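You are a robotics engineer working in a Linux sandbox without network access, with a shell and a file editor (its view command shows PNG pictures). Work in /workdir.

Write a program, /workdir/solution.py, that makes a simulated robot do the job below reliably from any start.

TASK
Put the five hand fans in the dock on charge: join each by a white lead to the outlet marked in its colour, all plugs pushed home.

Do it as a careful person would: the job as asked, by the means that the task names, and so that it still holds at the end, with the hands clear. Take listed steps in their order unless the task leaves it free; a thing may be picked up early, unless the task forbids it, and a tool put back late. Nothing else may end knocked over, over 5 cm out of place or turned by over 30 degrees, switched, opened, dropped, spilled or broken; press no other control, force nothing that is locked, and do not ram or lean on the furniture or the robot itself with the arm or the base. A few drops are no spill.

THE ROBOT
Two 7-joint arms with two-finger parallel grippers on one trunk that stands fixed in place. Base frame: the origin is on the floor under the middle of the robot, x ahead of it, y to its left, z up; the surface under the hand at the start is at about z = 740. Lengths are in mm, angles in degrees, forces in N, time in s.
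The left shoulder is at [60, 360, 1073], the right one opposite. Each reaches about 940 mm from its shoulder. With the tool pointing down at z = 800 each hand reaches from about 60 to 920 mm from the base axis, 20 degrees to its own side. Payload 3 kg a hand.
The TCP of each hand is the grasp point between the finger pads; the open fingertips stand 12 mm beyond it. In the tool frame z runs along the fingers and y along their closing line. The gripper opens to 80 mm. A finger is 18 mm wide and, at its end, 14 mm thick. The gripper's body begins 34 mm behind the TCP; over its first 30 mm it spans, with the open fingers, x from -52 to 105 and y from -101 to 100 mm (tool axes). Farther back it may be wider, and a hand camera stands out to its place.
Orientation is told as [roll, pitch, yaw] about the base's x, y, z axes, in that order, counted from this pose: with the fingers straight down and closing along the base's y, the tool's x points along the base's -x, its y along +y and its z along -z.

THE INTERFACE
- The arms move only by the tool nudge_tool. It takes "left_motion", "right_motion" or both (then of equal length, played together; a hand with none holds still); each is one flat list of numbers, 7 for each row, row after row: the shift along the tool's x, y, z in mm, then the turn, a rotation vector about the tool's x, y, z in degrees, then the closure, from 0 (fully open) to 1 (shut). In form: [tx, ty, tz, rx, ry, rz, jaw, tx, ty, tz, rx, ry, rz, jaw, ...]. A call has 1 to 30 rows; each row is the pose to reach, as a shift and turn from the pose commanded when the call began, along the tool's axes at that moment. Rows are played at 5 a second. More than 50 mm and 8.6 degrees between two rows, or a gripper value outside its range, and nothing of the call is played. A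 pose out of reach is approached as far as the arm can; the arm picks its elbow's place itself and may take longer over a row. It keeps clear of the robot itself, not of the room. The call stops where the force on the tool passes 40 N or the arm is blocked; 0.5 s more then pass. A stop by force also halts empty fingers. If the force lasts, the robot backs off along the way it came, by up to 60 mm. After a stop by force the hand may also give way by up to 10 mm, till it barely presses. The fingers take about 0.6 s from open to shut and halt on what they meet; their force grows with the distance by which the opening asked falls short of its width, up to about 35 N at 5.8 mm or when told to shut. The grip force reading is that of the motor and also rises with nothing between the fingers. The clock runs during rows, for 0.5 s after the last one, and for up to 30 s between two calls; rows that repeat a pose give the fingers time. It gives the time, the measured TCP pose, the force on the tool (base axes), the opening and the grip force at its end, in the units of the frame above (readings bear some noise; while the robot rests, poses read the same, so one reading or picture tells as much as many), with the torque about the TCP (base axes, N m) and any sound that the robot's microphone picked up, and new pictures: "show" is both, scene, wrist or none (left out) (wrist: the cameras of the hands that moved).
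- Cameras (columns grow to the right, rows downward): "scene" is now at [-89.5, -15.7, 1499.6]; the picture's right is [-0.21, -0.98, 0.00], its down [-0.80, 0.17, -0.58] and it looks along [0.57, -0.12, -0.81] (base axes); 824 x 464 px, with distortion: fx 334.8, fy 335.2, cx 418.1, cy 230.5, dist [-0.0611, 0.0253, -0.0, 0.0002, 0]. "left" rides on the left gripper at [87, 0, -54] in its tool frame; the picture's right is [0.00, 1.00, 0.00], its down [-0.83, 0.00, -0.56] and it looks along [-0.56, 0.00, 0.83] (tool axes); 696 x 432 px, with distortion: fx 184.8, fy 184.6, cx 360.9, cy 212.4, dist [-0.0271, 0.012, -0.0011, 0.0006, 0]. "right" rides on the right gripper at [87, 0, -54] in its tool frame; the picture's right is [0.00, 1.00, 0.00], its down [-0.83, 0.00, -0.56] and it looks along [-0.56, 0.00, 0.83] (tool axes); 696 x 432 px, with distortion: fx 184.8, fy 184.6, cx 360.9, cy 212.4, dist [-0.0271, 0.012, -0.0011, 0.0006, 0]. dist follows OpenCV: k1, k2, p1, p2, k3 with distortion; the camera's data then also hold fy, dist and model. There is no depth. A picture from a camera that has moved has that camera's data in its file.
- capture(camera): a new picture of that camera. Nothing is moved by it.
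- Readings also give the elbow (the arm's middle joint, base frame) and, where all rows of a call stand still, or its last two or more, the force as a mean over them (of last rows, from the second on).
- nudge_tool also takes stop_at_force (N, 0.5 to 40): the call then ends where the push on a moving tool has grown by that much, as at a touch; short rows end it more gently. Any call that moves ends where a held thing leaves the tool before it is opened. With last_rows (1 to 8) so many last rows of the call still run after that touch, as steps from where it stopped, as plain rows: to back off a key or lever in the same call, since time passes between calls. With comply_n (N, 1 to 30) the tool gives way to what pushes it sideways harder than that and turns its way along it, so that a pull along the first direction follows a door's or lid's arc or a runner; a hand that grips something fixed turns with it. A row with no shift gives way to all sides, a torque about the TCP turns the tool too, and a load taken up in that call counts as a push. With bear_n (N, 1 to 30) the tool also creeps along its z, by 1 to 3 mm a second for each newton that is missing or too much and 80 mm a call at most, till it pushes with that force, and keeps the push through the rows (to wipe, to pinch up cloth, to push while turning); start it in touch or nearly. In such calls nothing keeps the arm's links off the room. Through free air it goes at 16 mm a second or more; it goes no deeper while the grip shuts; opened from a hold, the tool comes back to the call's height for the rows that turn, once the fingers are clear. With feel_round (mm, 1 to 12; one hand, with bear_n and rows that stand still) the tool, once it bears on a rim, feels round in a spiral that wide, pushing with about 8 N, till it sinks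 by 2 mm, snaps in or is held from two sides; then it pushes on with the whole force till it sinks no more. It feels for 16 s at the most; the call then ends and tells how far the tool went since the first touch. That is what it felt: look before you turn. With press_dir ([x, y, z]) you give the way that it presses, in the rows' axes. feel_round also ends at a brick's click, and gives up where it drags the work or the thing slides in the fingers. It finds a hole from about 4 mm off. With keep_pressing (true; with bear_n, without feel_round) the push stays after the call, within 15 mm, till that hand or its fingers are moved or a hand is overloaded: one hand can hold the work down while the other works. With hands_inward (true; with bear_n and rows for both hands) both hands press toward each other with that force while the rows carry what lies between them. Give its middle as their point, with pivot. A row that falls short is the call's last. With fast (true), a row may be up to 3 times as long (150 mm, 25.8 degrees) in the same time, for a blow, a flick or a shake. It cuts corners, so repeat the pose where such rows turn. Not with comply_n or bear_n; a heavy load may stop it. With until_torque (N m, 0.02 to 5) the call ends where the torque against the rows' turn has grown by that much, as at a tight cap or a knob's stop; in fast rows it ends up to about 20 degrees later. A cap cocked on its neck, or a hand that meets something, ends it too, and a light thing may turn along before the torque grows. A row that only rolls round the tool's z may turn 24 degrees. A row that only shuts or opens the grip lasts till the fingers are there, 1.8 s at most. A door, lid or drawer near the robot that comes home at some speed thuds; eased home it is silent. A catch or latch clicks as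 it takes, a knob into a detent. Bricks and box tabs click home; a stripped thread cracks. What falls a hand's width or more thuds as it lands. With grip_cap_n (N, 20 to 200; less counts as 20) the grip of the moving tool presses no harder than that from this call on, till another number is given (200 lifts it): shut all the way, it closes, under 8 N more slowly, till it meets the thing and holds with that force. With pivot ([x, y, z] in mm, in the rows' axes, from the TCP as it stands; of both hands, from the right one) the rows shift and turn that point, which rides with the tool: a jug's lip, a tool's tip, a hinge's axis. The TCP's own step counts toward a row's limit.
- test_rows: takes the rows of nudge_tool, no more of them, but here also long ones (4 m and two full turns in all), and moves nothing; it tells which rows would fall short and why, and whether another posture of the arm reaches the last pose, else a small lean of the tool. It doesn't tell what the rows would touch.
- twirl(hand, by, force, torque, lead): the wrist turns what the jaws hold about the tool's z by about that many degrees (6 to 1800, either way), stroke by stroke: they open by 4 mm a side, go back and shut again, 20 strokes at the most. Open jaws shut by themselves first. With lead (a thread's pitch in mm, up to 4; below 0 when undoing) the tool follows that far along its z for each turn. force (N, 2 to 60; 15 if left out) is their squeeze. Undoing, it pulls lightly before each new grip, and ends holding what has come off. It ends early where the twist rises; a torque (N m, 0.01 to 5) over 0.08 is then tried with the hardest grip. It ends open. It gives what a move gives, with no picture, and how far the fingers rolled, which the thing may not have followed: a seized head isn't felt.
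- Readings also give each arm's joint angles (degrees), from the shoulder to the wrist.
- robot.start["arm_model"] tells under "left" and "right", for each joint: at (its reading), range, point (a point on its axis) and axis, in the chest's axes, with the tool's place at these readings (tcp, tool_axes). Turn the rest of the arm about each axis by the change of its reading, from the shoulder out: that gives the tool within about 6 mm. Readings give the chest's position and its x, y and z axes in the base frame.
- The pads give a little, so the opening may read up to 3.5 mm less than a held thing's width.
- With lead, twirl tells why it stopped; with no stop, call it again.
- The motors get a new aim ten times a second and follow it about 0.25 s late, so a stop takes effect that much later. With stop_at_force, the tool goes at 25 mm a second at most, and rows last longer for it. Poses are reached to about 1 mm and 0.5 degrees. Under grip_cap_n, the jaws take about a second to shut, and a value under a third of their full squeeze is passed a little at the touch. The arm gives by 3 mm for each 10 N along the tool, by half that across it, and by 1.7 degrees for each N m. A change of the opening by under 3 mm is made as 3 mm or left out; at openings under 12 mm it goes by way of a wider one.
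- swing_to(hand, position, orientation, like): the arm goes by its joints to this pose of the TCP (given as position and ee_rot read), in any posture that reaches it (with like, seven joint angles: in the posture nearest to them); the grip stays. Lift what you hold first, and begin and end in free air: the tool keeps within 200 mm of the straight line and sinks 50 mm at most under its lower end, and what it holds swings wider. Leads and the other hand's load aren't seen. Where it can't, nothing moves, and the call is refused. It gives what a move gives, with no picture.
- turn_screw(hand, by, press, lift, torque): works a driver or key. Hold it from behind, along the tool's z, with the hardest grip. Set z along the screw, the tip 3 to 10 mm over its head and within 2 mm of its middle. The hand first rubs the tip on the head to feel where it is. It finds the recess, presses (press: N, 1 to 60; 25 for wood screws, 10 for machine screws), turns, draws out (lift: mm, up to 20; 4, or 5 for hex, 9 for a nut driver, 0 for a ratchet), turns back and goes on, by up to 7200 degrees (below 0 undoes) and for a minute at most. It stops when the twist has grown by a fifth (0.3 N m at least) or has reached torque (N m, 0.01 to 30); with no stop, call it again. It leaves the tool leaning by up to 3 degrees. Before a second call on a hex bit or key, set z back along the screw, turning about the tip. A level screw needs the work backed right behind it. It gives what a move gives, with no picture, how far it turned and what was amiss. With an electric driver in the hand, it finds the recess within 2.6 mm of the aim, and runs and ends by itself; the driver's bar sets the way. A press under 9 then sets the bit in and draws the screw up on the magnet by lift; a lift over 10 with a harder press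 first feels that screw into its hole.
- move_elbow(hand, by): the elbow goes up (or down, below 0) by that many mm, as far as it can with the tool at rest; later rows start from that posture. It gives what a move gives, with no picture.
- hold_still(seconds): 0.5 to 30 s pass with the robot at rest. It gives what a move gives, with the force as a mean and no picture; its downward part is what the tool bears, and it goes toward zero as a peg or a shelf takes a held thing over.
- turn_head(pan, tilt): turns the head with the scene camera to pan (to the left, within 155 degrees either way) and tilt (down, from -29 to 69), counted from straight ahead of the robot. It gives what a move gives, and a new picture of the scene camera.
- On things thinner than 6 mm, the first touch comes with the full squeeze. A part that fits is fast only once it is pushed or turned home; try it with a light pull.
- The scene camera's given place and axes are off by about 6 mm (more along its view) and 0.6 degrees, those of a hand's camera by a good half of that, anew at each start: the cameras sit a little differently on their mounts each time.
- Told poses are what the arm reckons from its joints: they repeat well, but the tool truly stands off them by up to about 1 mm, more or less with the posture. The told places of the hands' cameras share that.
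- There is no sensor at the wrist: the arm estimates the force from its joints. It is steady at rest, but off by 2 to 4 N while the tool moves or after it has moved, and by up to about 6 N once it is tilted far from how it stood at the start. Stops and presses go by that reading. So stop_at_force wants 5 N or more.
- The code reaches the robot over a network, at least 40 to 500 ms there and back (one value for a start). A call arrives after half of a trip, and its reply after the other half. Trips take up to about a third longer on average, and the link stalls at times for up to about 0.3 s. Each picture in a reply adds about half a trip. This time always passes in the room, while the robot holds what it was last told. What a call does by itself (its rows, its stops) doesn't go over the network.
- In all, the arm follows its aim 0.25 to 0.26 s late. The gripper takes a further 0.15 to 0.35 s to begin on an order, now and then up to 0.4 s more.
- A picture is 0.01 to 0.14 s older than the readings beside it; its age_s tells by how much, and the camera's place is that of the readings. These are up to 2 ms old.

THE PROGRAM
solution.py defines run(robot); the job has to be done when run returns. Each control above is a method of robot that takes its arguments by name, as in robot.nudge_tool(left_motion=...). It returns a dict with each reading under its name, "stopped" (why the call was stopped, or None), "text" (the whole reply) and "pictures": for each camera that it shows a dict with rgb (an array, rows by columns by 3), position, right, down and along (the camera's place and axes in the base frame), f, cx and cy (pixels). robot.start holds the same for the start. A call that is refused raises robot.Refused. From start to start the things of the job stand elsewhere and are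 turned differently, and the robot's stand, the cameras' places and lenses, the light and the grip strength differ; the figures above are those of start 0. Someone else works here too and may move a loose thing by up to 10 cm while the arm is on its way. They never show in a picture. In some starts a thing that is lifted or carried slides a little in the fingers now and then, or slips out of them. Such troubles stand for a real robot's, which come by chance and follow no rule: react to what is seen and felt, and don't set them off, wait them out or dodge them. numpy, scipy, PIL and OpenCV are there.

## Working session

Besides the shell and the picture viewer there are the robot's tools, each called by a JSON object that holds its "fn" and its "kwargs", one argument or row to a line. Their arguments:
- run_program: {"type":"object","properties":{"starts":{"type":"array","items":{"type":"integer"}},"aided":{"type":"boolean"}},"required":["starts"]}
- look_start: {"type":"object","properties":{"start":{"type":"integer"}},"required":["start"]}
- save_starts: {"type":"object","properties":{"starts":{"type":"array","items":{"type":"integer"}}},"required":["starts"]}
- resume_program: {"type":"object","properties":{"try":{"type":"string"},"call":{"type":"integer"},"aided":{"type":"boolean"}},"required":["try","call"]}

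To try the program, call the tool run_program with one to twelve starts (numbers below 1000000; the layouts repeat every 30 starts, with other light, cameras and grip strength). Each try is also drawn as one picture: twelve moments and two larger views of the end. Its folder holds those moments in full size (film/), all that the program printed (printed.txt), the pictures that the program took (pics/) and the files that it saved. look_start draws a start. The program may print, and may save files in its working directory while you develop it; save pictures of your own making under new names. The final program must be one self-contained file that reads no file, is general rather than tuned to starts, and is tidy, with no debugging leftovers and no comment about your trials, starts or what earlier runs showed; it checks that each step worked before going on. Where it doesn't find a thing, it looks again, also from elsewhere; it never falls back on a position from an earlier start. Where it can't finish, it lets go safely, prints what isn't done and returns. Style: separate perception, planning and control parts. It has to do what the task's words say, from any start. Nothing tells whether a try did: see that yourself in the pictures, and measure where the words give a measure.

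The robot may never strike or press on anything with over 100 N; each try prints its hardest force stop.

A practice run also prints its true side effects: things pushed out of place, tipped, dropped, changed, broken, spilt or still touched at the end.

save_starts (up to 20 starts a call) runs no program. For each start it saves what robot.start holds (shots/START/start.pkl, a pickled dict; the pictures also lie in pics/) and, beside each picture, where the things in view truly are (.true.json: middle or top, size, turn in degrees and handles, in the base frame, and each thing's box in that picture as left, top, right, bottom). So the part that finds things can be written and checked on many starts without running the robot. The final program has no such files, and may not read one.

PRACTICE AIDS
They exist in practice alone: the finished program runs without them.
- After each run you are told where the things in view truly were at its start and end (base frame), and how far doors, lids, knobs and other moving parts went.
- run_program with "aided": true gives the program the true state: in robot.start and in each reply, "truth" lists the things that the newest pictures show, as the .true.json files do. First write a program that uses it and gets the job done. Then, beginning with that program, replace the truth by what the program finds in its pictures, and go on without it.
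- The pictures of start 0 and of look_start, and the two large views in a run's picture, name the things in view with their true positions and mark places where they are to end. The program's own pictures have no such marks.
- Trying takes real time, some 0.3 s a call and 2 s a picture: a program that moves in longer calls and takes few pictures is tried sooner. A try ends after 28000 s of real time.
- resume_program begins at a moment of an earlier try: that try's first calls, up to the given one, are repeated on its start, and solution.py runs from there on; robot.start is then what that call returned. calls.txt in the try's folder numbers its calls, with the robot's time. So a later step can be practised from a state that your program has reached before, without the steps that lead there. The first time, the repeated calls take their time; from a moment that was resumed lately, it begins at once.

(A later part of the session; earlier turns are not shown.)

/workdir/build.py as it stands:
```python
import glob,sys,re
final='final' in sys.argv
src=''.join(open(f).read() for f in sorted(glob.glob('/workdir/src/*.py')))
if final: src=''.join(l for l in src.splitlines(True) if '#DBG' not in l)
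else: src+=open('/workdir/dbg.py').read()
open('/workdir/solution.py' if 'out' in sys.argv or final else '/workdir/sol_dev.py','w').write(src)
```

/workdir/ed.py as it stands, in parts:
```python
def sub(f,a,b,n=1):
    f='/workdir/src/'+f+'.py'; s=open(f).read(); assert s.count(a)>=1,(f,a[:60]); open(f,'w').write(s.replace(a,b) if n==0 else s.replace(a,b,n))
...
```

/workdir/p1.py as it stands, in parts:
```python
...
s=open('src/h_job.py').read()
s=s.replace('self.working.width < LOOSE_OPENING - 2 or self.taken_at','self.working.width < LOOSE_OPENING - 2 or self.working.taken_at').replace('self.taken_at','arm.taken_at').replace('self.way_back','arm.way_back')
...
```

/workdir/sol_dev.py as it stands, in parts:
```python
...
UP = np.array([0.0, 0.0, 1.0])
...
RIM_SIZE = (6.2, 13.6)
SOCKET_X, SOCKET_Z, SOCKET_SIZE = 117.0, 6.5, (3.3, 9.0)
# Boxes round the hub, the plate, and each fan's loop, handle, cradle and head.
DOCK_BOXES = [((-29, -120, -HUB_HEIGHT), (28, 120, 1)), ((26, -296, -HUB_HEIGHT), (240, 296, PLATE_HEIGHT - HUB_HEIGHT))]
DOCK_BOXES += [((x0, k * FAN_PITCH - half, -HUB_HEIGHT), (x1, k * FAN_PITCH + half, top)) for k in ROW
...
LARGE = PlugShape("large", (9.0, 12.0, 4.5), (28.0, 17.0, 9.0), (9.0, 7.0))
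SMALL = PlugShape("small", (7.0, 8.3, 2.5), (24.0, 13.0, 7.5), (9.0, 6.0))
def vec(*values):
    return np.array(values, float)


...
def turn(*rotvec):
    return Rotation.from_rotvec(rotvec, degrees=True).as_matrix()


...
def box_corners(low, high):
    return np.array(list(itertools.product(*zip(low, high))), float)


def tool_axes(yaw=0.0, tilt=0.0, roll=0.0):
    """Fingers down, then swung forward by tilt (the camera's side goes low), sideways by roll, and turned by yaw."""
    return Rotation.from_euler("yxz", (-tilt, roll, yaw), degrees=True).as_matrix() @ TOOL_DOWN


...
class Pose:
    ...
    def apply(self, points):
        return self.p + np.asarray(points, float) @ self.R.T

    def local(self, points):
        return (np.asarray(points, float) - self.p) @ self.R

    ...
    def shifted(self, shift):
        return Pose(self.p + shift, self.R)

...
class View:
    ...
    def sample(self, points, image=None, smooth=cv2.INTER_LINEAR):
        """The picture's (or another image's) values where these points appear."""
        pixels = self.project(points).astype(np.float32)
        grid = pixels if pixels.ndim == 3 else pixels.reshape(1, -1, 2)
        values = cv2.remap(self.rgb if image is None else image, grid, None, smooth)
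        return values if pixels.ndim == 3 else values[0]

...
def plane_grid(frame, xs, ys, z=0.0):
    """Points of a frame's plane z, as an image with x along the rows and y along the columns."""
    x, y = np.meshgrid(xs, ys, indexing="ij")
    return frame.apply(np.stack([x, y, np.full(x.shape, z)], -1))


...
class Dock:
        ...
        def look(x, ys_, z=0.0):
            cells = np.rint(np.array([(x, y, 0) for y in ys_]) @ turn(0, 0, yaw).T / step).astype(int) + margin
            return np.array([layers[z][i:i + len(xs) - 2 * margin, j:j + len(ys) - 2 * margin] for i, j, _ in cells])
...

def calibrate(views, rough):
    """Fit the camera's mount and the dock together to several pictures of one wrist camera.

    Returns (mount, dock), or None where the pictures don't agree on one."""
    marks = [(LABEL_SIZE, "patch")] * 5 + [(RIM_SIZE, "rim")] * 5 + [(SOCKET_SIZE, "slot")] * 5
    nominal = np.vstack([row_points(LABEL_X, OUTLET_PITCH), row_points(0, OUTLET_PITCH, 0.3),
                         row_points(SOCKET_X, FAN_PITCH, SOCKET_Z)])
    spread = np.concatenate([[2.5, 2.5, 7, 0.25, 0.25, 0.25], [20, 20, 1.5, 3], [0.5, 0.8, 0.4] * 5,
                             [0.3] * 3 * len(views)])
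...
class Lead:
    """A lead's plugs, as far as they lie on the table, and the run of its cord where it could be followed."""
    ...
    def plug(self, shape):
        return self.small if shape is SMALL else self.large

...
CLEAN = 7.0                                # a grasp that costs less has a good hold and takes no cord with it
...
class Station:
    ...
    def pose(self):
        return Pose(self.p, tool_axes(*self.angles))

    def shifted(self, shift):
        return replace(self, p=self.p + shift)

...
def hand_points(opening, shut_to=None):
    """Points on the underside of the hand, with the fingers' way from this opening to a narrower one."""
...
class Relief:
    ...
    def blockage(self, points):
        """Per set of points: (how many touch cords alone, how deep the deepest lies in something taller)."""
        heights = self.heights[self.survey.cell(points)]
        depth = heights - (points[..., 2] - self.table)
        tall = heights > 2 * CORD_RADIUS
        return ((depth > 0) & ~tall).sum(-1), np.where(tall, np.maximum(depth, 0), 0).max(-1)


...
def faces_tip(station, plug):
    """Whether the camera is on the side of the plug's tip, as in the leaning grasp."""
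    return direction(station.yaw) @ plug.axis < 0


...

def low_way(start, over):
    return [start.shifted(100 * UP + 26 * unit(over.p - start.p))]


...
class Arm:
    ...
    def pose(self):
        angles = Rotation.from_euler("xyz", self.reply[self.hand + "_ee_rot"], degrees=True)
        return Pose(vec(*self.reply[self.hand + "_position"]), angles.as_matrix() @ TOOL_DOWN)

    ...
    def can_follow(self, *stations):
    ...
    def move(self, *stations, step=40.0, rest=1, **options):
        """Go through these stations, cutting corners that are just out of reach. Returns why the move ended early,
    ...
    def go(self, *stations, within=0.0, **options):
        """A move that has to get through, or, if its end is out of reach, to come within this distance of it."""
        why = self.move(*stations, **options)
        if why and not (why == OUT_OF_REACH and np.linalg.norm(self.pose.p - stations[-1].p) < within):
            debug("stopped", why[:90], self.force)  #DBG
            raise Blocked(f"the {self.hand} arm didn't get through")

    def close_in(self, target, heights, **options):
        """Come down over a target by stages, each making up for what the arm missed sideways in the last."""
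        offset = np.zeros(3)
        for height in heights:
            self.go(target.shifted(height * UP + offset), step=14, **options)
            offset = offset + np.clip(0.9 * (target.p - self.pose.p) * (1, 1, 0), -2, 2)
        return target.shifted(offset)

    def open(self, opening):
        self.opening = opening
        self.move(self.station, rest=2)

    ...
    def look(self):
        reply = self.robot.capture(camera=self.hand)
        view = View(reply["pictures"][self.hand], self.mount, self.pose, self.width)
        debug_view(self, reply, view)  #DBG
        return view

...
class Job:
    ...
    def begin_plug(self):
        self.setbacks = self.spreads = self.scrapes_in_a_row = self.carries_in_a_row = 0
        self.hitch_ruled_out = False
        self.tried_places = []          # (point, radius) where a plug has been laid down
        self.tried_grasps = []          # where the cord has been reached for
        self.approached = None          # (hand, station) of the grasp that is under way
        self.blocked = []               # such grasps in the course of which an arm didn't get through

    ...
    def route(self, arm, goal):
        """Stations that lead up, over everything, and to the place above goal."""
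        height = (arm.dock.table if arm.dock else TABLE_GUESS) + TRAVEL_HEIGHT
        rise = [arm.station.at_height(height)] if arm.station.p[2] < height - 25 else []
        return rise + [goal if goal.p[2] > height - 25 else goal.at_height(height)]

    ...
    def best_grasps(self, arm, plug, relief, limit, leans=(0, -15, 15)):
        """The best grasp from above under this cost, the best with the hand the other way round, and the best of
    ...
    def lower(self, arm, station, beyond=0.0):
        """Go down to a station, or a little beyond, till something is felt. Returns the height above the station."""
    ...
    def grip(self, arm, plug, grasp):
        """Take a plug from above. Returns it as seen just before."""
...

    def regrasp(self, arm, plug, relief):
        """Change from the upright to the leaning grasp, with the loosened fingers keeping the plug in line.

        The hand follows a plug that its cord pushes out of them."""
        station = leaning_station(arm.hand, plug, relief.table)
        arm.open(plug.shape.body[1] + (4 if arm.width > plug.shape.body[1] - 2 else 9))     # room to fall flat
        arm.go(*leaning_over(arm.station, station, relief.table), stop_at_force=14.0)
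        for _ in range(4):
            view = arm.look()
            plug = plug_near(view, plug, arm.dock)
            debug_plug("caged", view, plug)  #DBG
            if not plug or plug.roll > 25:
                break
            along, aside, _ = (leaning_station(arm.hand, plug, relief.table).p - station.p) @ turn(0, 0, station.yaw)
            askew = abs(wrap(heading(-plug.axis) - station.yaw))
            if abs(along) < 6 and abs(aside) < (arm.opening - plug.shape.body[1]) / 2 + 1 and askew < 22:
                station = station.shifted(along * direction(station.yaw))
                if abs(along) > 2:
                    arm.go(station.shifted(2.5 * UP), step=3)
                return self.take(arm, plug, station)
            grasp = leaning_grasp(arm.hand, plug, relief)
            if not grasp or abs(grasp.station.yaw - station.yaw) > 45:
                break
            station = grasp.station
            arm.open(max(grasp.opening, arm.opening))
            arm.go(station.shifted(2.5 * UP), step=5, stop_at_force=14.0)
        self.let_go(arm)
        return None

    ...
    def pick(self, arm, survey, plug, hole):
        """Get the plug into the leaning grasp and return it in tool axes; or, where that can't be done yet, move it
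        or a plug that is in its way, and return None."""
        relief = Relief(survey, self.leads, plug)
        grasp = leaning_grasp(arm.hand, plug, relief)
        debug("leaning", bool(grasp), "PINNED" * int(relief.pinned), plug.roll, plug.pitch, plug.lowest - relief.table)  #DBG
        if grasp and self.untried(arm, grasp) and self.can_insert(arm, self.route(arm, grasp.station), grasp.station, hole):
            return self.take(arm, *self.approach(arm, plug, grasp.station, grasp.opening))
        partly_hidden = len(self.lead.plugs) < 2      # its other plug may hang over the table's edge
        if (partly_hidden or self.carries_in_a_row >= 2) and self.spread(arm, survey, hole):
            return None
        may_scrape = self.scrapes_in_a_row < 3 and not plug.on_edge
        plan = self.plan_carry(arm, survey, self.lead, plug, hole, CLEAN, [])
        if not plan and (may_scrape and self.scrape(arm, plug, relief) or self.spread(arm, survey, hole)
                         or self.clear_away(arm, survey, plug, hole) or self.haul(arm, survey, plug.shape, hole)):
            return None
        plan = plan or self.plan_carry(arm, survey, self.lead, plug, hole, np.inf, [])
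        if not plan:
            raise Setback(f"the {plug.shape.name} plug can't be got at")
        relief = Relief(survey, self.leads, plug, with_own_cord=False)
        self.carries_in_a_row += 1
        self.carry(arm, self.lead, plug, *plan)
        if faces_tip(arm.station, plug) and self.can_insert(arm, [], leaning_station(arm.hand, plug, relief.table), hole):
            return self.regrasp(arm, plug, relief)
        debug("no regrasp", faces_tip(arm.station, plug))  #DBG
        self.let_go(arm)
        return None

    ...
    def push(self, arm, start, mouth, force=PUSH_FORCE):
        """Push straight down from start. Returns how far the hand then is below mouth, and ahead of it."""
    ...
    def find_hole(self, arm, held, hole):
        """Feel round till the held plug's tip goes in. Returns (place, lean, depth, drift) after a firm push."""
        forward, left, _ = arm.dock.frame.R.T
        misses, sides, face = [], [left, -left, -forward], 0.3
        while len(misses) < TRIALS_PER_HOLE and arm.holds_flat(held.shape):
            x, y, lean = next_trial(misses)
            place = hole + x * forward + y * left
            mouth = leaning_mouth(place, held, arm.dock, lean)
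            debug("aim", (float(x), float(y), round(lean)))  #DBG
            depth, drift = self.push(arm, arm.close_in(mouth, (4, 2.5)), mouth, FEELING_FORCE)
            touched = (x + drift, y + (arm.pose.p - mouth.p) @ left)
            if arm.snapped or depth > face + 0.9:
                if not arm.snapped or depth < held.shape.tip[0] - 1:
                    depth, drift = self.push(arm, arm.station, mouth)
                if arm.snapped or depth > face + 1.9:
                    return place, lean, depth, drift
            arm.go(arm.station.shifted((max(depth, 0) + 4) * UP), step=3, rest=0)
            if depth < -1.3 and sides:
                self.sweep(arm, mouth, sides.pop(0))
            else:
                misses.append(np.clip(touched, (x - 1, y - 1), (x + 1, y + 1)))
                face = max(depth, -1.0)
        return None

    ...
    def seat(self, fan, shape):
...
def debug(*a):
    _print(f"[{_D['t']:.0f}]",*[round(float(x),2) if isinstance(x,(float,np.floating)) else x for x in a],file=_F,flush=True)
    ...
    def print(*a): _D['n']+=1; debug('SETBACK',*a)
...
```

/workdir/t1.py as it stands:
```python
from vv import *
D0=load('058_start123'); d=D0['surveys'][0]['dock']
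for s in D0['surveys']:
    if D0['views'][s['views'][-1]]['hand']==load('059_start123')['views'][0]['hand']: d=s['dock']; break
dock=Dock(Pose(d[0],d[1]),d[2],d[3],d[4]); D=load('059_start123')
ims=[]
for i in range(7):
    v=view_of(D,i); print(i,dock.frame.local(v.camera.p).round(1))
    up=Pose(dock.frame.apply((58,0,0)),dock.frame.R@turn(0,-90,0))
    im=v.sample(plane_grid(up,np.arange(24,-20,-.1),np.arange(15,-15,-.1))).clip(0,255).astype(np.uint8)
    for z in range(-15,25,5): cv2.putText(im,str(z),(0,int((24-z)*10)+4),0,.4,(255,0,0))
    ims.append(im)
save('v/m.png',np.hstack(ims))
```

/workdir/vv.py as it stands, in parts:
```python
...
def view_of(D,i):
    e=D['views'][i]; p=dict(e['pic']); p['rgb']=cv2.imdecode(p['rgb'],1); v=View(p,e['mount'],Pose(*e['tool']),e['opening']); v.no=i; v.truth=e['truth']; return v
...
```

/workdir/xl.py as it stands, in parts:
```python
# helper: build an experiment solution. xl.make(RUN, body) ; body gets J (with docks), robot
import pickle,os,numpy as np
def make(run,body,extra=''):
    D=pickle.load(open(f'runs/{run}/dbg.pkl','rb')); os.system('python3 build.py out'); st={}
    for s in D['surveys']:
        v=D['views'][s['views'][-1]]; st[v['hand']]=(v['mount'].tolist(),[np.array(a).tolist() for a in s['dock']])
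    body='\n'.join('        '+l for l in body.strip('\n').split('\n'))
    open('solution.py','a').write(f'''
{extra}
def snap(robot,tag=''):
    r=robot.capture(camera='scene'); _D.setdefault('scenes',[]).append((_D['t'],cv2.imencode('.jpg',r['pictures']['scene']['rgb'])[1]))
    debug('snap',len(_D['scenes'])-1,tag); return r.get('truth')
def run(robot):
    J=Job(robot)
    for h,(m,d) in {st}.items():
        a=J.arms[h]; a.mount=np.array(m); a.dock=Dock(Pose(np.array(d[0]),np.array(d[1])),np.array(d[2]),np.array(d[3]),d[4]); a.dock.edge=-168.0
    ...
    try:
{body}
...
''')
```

View /workdir/v/m.png

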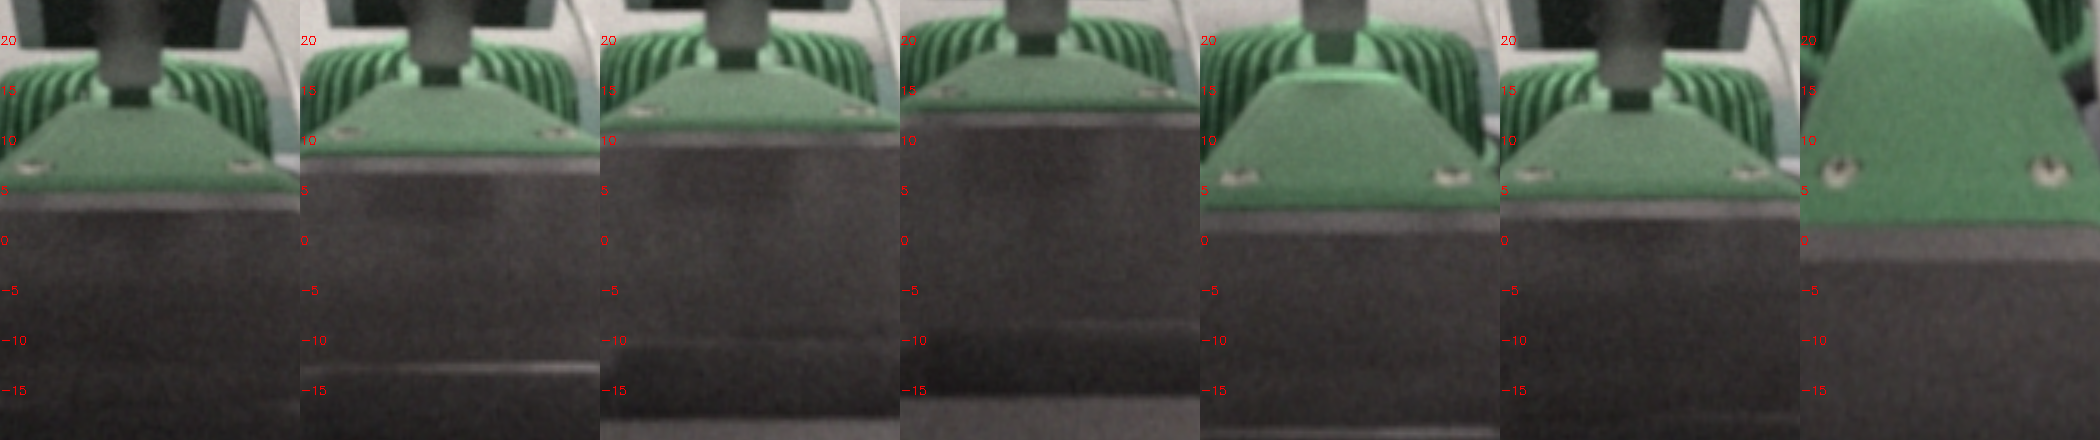

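```bash
cd /workdir && cat ed.py && python3 - <<'E'
from ed import *
sub('a_base','''SOCKET_X, SOCKET_Z, SOCKET_SIZE = 117.0, 6.5, (3.3, 9.0)
''','''SOCKET_X, SOCKET_Z, SOCKET_SIZE = 117.0, 6.5, (3.3, 9.0)
HANDLE_END = 52.5       # the x at which a fan's coloured handle begins, behind its dark cap
''')
sub('c_dock','''def calibrate(views, rough):''','''def fan_lifted(view, frame):
    """Whether the fan whose socket belongs at this frame's origin is off its cradle, as seen along its handle from
    low down: its dark cap then covers the coloured top of the handle."""
    upright = Pose(frame.apply((HANDLE_END - SOCKET_X, 0, 0)), frame.R @ turn(0, -90, 0))
    shades = np.log(np.median(view.sample(plane_grid(upright, np.arange(1, 14, 0.5), np.arange(-4, 5))), axis=1) + 30)
    tint, level = np.ptp(shades, axis=1), shades.max(1)
    debug("  lifted", tint[:5].mean() / tint.max(), level[:5].mean() - level[np.argmax(tint)], tint.max())  #DBG
    return tint[:5].mean() < 0.45 * tint.max() and level[:5].mean() < level[np.argmax(tint)] - 0.15


def calibrate(views, rough):''')
sub('h_job','''            if depth < -1.3 and sides:
''','''            if held.shape is SMALL and depth > -1.3 and fan_lifted(arm.look(), Pose(hole, arm.dock.frame.R)):
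                return place, lean, *self.push(arm, arm.station, mouth)      # the tip is wedged in the socket
            if depth < -1.3 and sides:
''')
sub('h_job','''            debug("aim", (float(x), float(y), round(lean)))  #DBG
''','''            debug("aim", (float(x), float(y), round(lean)))  #DBG
            (arm.close_in(mouth, (4,)), fan_lifted(arm.look(), Pose(hole, arm.dock.frame.R))) if held.shape is SMALL and not misses else 0  #DBG
''')
sub('f_plan','''def low_way(start, over):''','''def rolling_way(start, plug, roll, relief):
    """Stations by which a plug, gripped on edge from above, is lifted, rolled over this far, and brought down leaning
    to that side; or None if the hand or the wrist has no room for it."""
    offset, lean = start.pose.local(plug.pose.p), np.copysign(20, roll)
    hull = np.vstack([hand_points(30.0), *[box_corners((-55, -55, z), (55, 55, z)) for z in (-160, -210, -260)]])
    way = [replace(start, p=vec(*plug.pose.p[:2], relief.table + height) - tool_axes(start.yaw, 0, angle) @ offset,
                   roll=angle)
           for height, angle in ((60, 0), (125, 0.4 * roll), (125, roll), (125, roll), (70, lean), (20, lean), (12, lean))]
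    return way if all(relief.blockage(station.pose.apply(hull))[1] == 0 for station in way) else None


def low_way(start, over):''')
sub('h_job','''    def regrasp(self, arm, plug, relief):''','''    def roll_over(self, arm, plug, relief):
        """Twist a cord that keeps its plug on edge, each time the other way, so that the plug falls flat."""
        self.rolls += 1
        for grasp, angle in itertools.product(self.best_grasps(arm, plug, relief, CLEAN, (0,)), (85, 68, 50)):
            roll = angle * (-1) ** (self.rolls + (not faces_tip(grasp.station, plug)))
            way = rolling_way(grasp.station, plug, roll, relief)
            if way and arm.can_follow(*self.route(arm, grasp.station), grasp.station, *way):
                debug("roll", roll, grasp.station.angles)  #DBG
                self.grip(arm, plug, grasp)
                *aloft, down = [station.shifted((arm.station.p - grasp.station.p) * (1, 1, 0)) for station in way]
                arm.go(*aloft, within=10, step=12)
                self.lower(arm, down)
                arm.move(arm.station.shifted(2 * UP))
                arm.taken_at = None
                arm.open(plug.shape.body[1] + 3)
                arm.move(arm.station.shifted(40 * UP), replace(arm.station, roll=0.0).shifted(100 * UP), step=12, rest=0)
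                return True
        return False

    def regrasp(self, arm, plug, relief):''')
sub('h_job','''        may_scrape = self''','''        if plug.on_edge and self.rolls < min(2 * self.carries_in_a_row, 6) and self.roll_over(arm, plug, relief):
            return None
        may_scrape = self''')
sub('h_job','self.setbacks = self.spreads = self.scrapes','self.setbacks = self.spreads = self.rolls = self.scrapes')
E
python3 build.py && cat > t2.py <<'E'
exec(open('t1.py').read().split('ims=[]')[0])
import sol_dev
sol_dev.debug=print
for i in range(7): print(i,fan_lifted(view_of(D,i),Pose(dock.sockets[2],dock.frame.R)))
E
python3 t2.py; cat go.py; grep -n "carries_in_a_row" src/*.py
```

```text
def sub(f,a,b,n=1):
    f='/workdir/src/'+f+'.py'; s=open(f).read(); assert s.count(a)>=1,(f,a[:60]); open(f,'w').write(s.replace(a,b) if n==0 else s.replace(a,b,n))
def between(f,a,b,new):
    f='/workdir/src/'+f+'.py'; s=open(f).read(); i=s.index(a); j=s.index(b,i) if b else len(s); open(f,'w').write(s[:i]+new+s[j:])
  lifted 0.70687336 0.23436832 0.27058077
0 False
  lifted 0.20581265 -0.3368249 0.22249365
1 True
  lifted 0.31479424 -0.44600296 0.20388556
2 True
  lifted 0.3195175 -0.57728577 0.19922256
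3 True
  lifted 0.73854584 0.22845888 0.2894473
4 False
  lifted 0.7563079 0.06942701 0.2521801
5 False
  lifted 0.9692115 0.01308918 0.27899218
6 False
# go.py RUN seated(S2,L2) [stop_after_n_seated] : solution that carries on the job from a resumed state
import xl,sys
n=int(sys.argv[3]) if len(sys.argv)>3 else 99
xl.make(sys.argv[1],f'''
J.seated={{({{'S':SMALL,'L':LARGE}}[s[0]],int(s[1])) for s in '{sys.argv[2]}'.split(',') if len(s)==2}}
J.leads=[Lead(socket=dock.sockets[f]) for sh,f in J.seated if sh is SMALL and (LARGE,f) not in J.seated]
seat=J.seat
def limited(f,s):
    ok=seat(f,s)
    if len(J.seated)>={n}: raise Setback('enough')
    return ok
J.seat=limited
try: J.work()
except Setback as e: debug(e)
J.finish()
''')
src/h_job.py:37:        self.setbacks = self.spreads = self.rolls = self.scrapes_in_a_row = self.carries_in_a_row = 0
src/h_job.py:433:        self.carries_in_a_row = 0
src/h_job.py:489:        if (partly_hidden or self.carries_in_a_row >= 2) and self.spread(arm, survey, hole):
src/h_job.py:491:        if plug.on_edge and self.rolls < min(2 * self.carries_in_a_row, 6) and self.roll_over(arm, plug, relief):
src/h_job.py:502:        self.carries_in_a_row += 1
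```

```bash
cd /workdir && python3 - <<'E'
from ed import *
sub('c_dock','tint[:5].mean() < 0.45 * tint.max()','tint[:5].mean() < 0.6 * tint.max()')
sub('h_job','''        if plug.on_edge and self.rolls < min(2 * self.carries_in_a_row, 6) and self.roll_over(arm, plug, relief):
''','''        twisted = plug.on_edge and (self.lead.socket is not None or self.spreads > 1)
        if twisted and self.rolls < min(2 * self.carries_in_a_row, 6) and self.roll_over(arm, plug, relief):
''')
E
cat > x9.py <<'E'
import xl,sys
run,fan,seated,hand=sys.argv[1],int(sys.argv[2]),sys.argv[3],sys.argv[4]
xl.make(run,f'''
fan={fan}; J.seated={{(SMALL if s[0]=='S' else LARGE,int(s[1])) for s in "{seated}".split(',')}}
arm=J.working=J.arms['{hand}']; J.lead=Lead(socket=arm.dock.sockets[fan]); J.leads=[J.lead]
b=J.begin_plug
def bp(): b(); J.carries_in_a_row=1
J.begin_plug=bp
debug('result',J.seat(fan,LARGE))
''')
E
python3 x9.py 058_start126 3 S2,L2,S1,L1,S3 right
```

```text
(no output)
```

{"fn": "resume_program", "kwargs": {
  "try": "058_start126",
  "call": 362,
  "aided": true
}}

```text
start 126: the program ran to its end; ended at 847 s after 74 calls; force stops 0; side effects: none; picture: runs/062_start126/film.png
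truly, at the start (base frame, mm): white lead middle [433.0, 317.0, 742.0]; large plug middle [421.0, 207.0, 744.0], turned -176.0 degrees; small plug middle [459.0, 209.0, 744.0], turned -176.0 degrees; white lead middle [325.0, 308.0, 742.0]; large plug middle [335.0, 198.0, 744.0], turned -165.0 degrees; small plug middle [372.0, 207.0, 744.0], turned -165.0 degrees; white lead middle [347.0, -8.0, 742.0]; large plug middle [351.0, 103.0, 744.0], turned -12.0 degrees; small plug middle [388.0, 95.0, 744.0], turned -12.0 degrees; white lead middle [414.0, -222.0, 742.0]; large plug middle [392.0, -113.0, 744.0], turned 1.0 degrees; small plug middle [430.0, -112.0, 744.0], turned 1.0 degrees; white lead middle [324.0, -283.0, 742.0]; large plug middle [336.0, -173.0, 744.0], turned -16.0 degrees; small plug middle [373.0, -183.0, 744.0], turned -16.0 degrees; orange hand fan middle [597.0, -180.0, 769.0], turned -90.0 degrees
truly, at the end (base frame, mm): white lead middle [433.0, 317.0, 742.0]; large plug middle [421.0, 207.0, 744.0], turned -176.0 degrees; small plug middle [459.0, 209.0, 744.0], turned -176.0 degrees; white lead middle [534.0, 188.0, 798.0]; large plug middle [469.0, 131.0, 788.0], turned 90.0 degrees; small plug middle [588.0, 150.0, 794.0], turned 92.0 degrees; white lead middle [566.0, -1.0, 802.0]; large plug middle [470.0, 40.0, 788.0], turned 90.0 degrees; small plug middle [587.0, 39.0, 794.0], turned 89.0 degrees; white lead middle [413.0, -222.0, 742.0]; large plug middle [392.0, -112.0, 744.0], turned -1.0 degrees; small plug middle [430.0, -112.0, 744.0], turned 2.0 degrees; white lead middle [548.0, -107.0, 798.0]; large plug middle [470.0, -50.0, 788.0], turned 88.0 degrees; small plug middle [587.0, -71.0, 794.0], turned 90.0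 degrees; purple hand fan middle [597.0, -71.0, 769.0], turned -90.0 degrees
```

```bash
cd /workdir && cut -c1-160 runs/062_start126/log.txt | head -40; python3 build.py out; cp -r src src_063
```

```text
[725] survey 0 [0, 1, 2, 3, 4] 5 plugs; l[329.  10. 749.] h165 r90 p-0 s0.70 e[ 0.2  0.2 -0.1] tilt87
[725]   tether [ -78. -153.] 0.43
[725]   tether [-140.  -30.] 0.78
[725]   lane [  15.4 -107.     5.1] 0.91
[725]   leads *[- -140,-29 d50] [-11,168 -49,165 d20c] [-39,-151 -77,-152 d22c]
[725] leaning False  89.93 -0.01 0.49
[725] roll -85 [-15.4   0.    0. ]
[739] close 5 l[329.  10. 749.] h165 r90 p-0 s0.70 e[ 0.2  0.2 -0.1] tilt87
[744] down -0.33 [-1.9  1.   1.1]
[746] grip 8.4
[757] down 0.16 [-0.1  0.5  0.5]
[778] survey 1 [6, 7, 8, 9, 10] 5 plugs; 
[778]   tether [-134.  -29.] 0.77
[778]   tether [ -78. -153.] 0.38
[778]   lane [  12.7 -149.8  -10.1] 0.9
[778]   leads *[- -133,-28 d17] [-11,168 -49,165 d13c] [-39,-151 -77,-152 d15c]
[778] leaning False  0.02 -0.07 0.48
[778] carry large 0.0 [335.9  11.3 753. ] [-34.4   0.    0. ] [327.6 -79.9 744.3] -0.0
[793] close 11 l[336.  11. 745.] h147 r0 p-0 s0.80 e[ 0.8 -0.4  1.2] tilt84
[798] down -0.24 [-1.2  0.5 -0.1]
[800] grip 16.0
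[809] down 0.16 [-1.8  0.3  0.4]
[814] caged 12 l[328. -80. 744.] h178 r0 p0 s0.67 e[-0.2  0.3 -0.3] tilt90
[817] down 0.14 [ 0.2  0.1 -3. ]
[819] grip 16.4
[819] transfer 0 6 [-130.  -87.  -34.]
[829] held 13 l[469. -50. 869.] h104 r76 p-90 s0.45 e[-0.4 -0.4  0.9] tilt2
[829] held change [-1.   0.3 -0. ] [-0.  -0.  -0.8] 16.4
[829] hole -0.25
[832] aim (0.5, 0.0, 0)
[838] push [ 0.3  0.2 -3.8] [-1.1  2.3  1.7] False 16.4
[841]    ! heard: snap
[841] push [-0.1  0.5 -9.5] [-1.   1.7  3.2] True 16.4
[846] after 14
[846] result True
```

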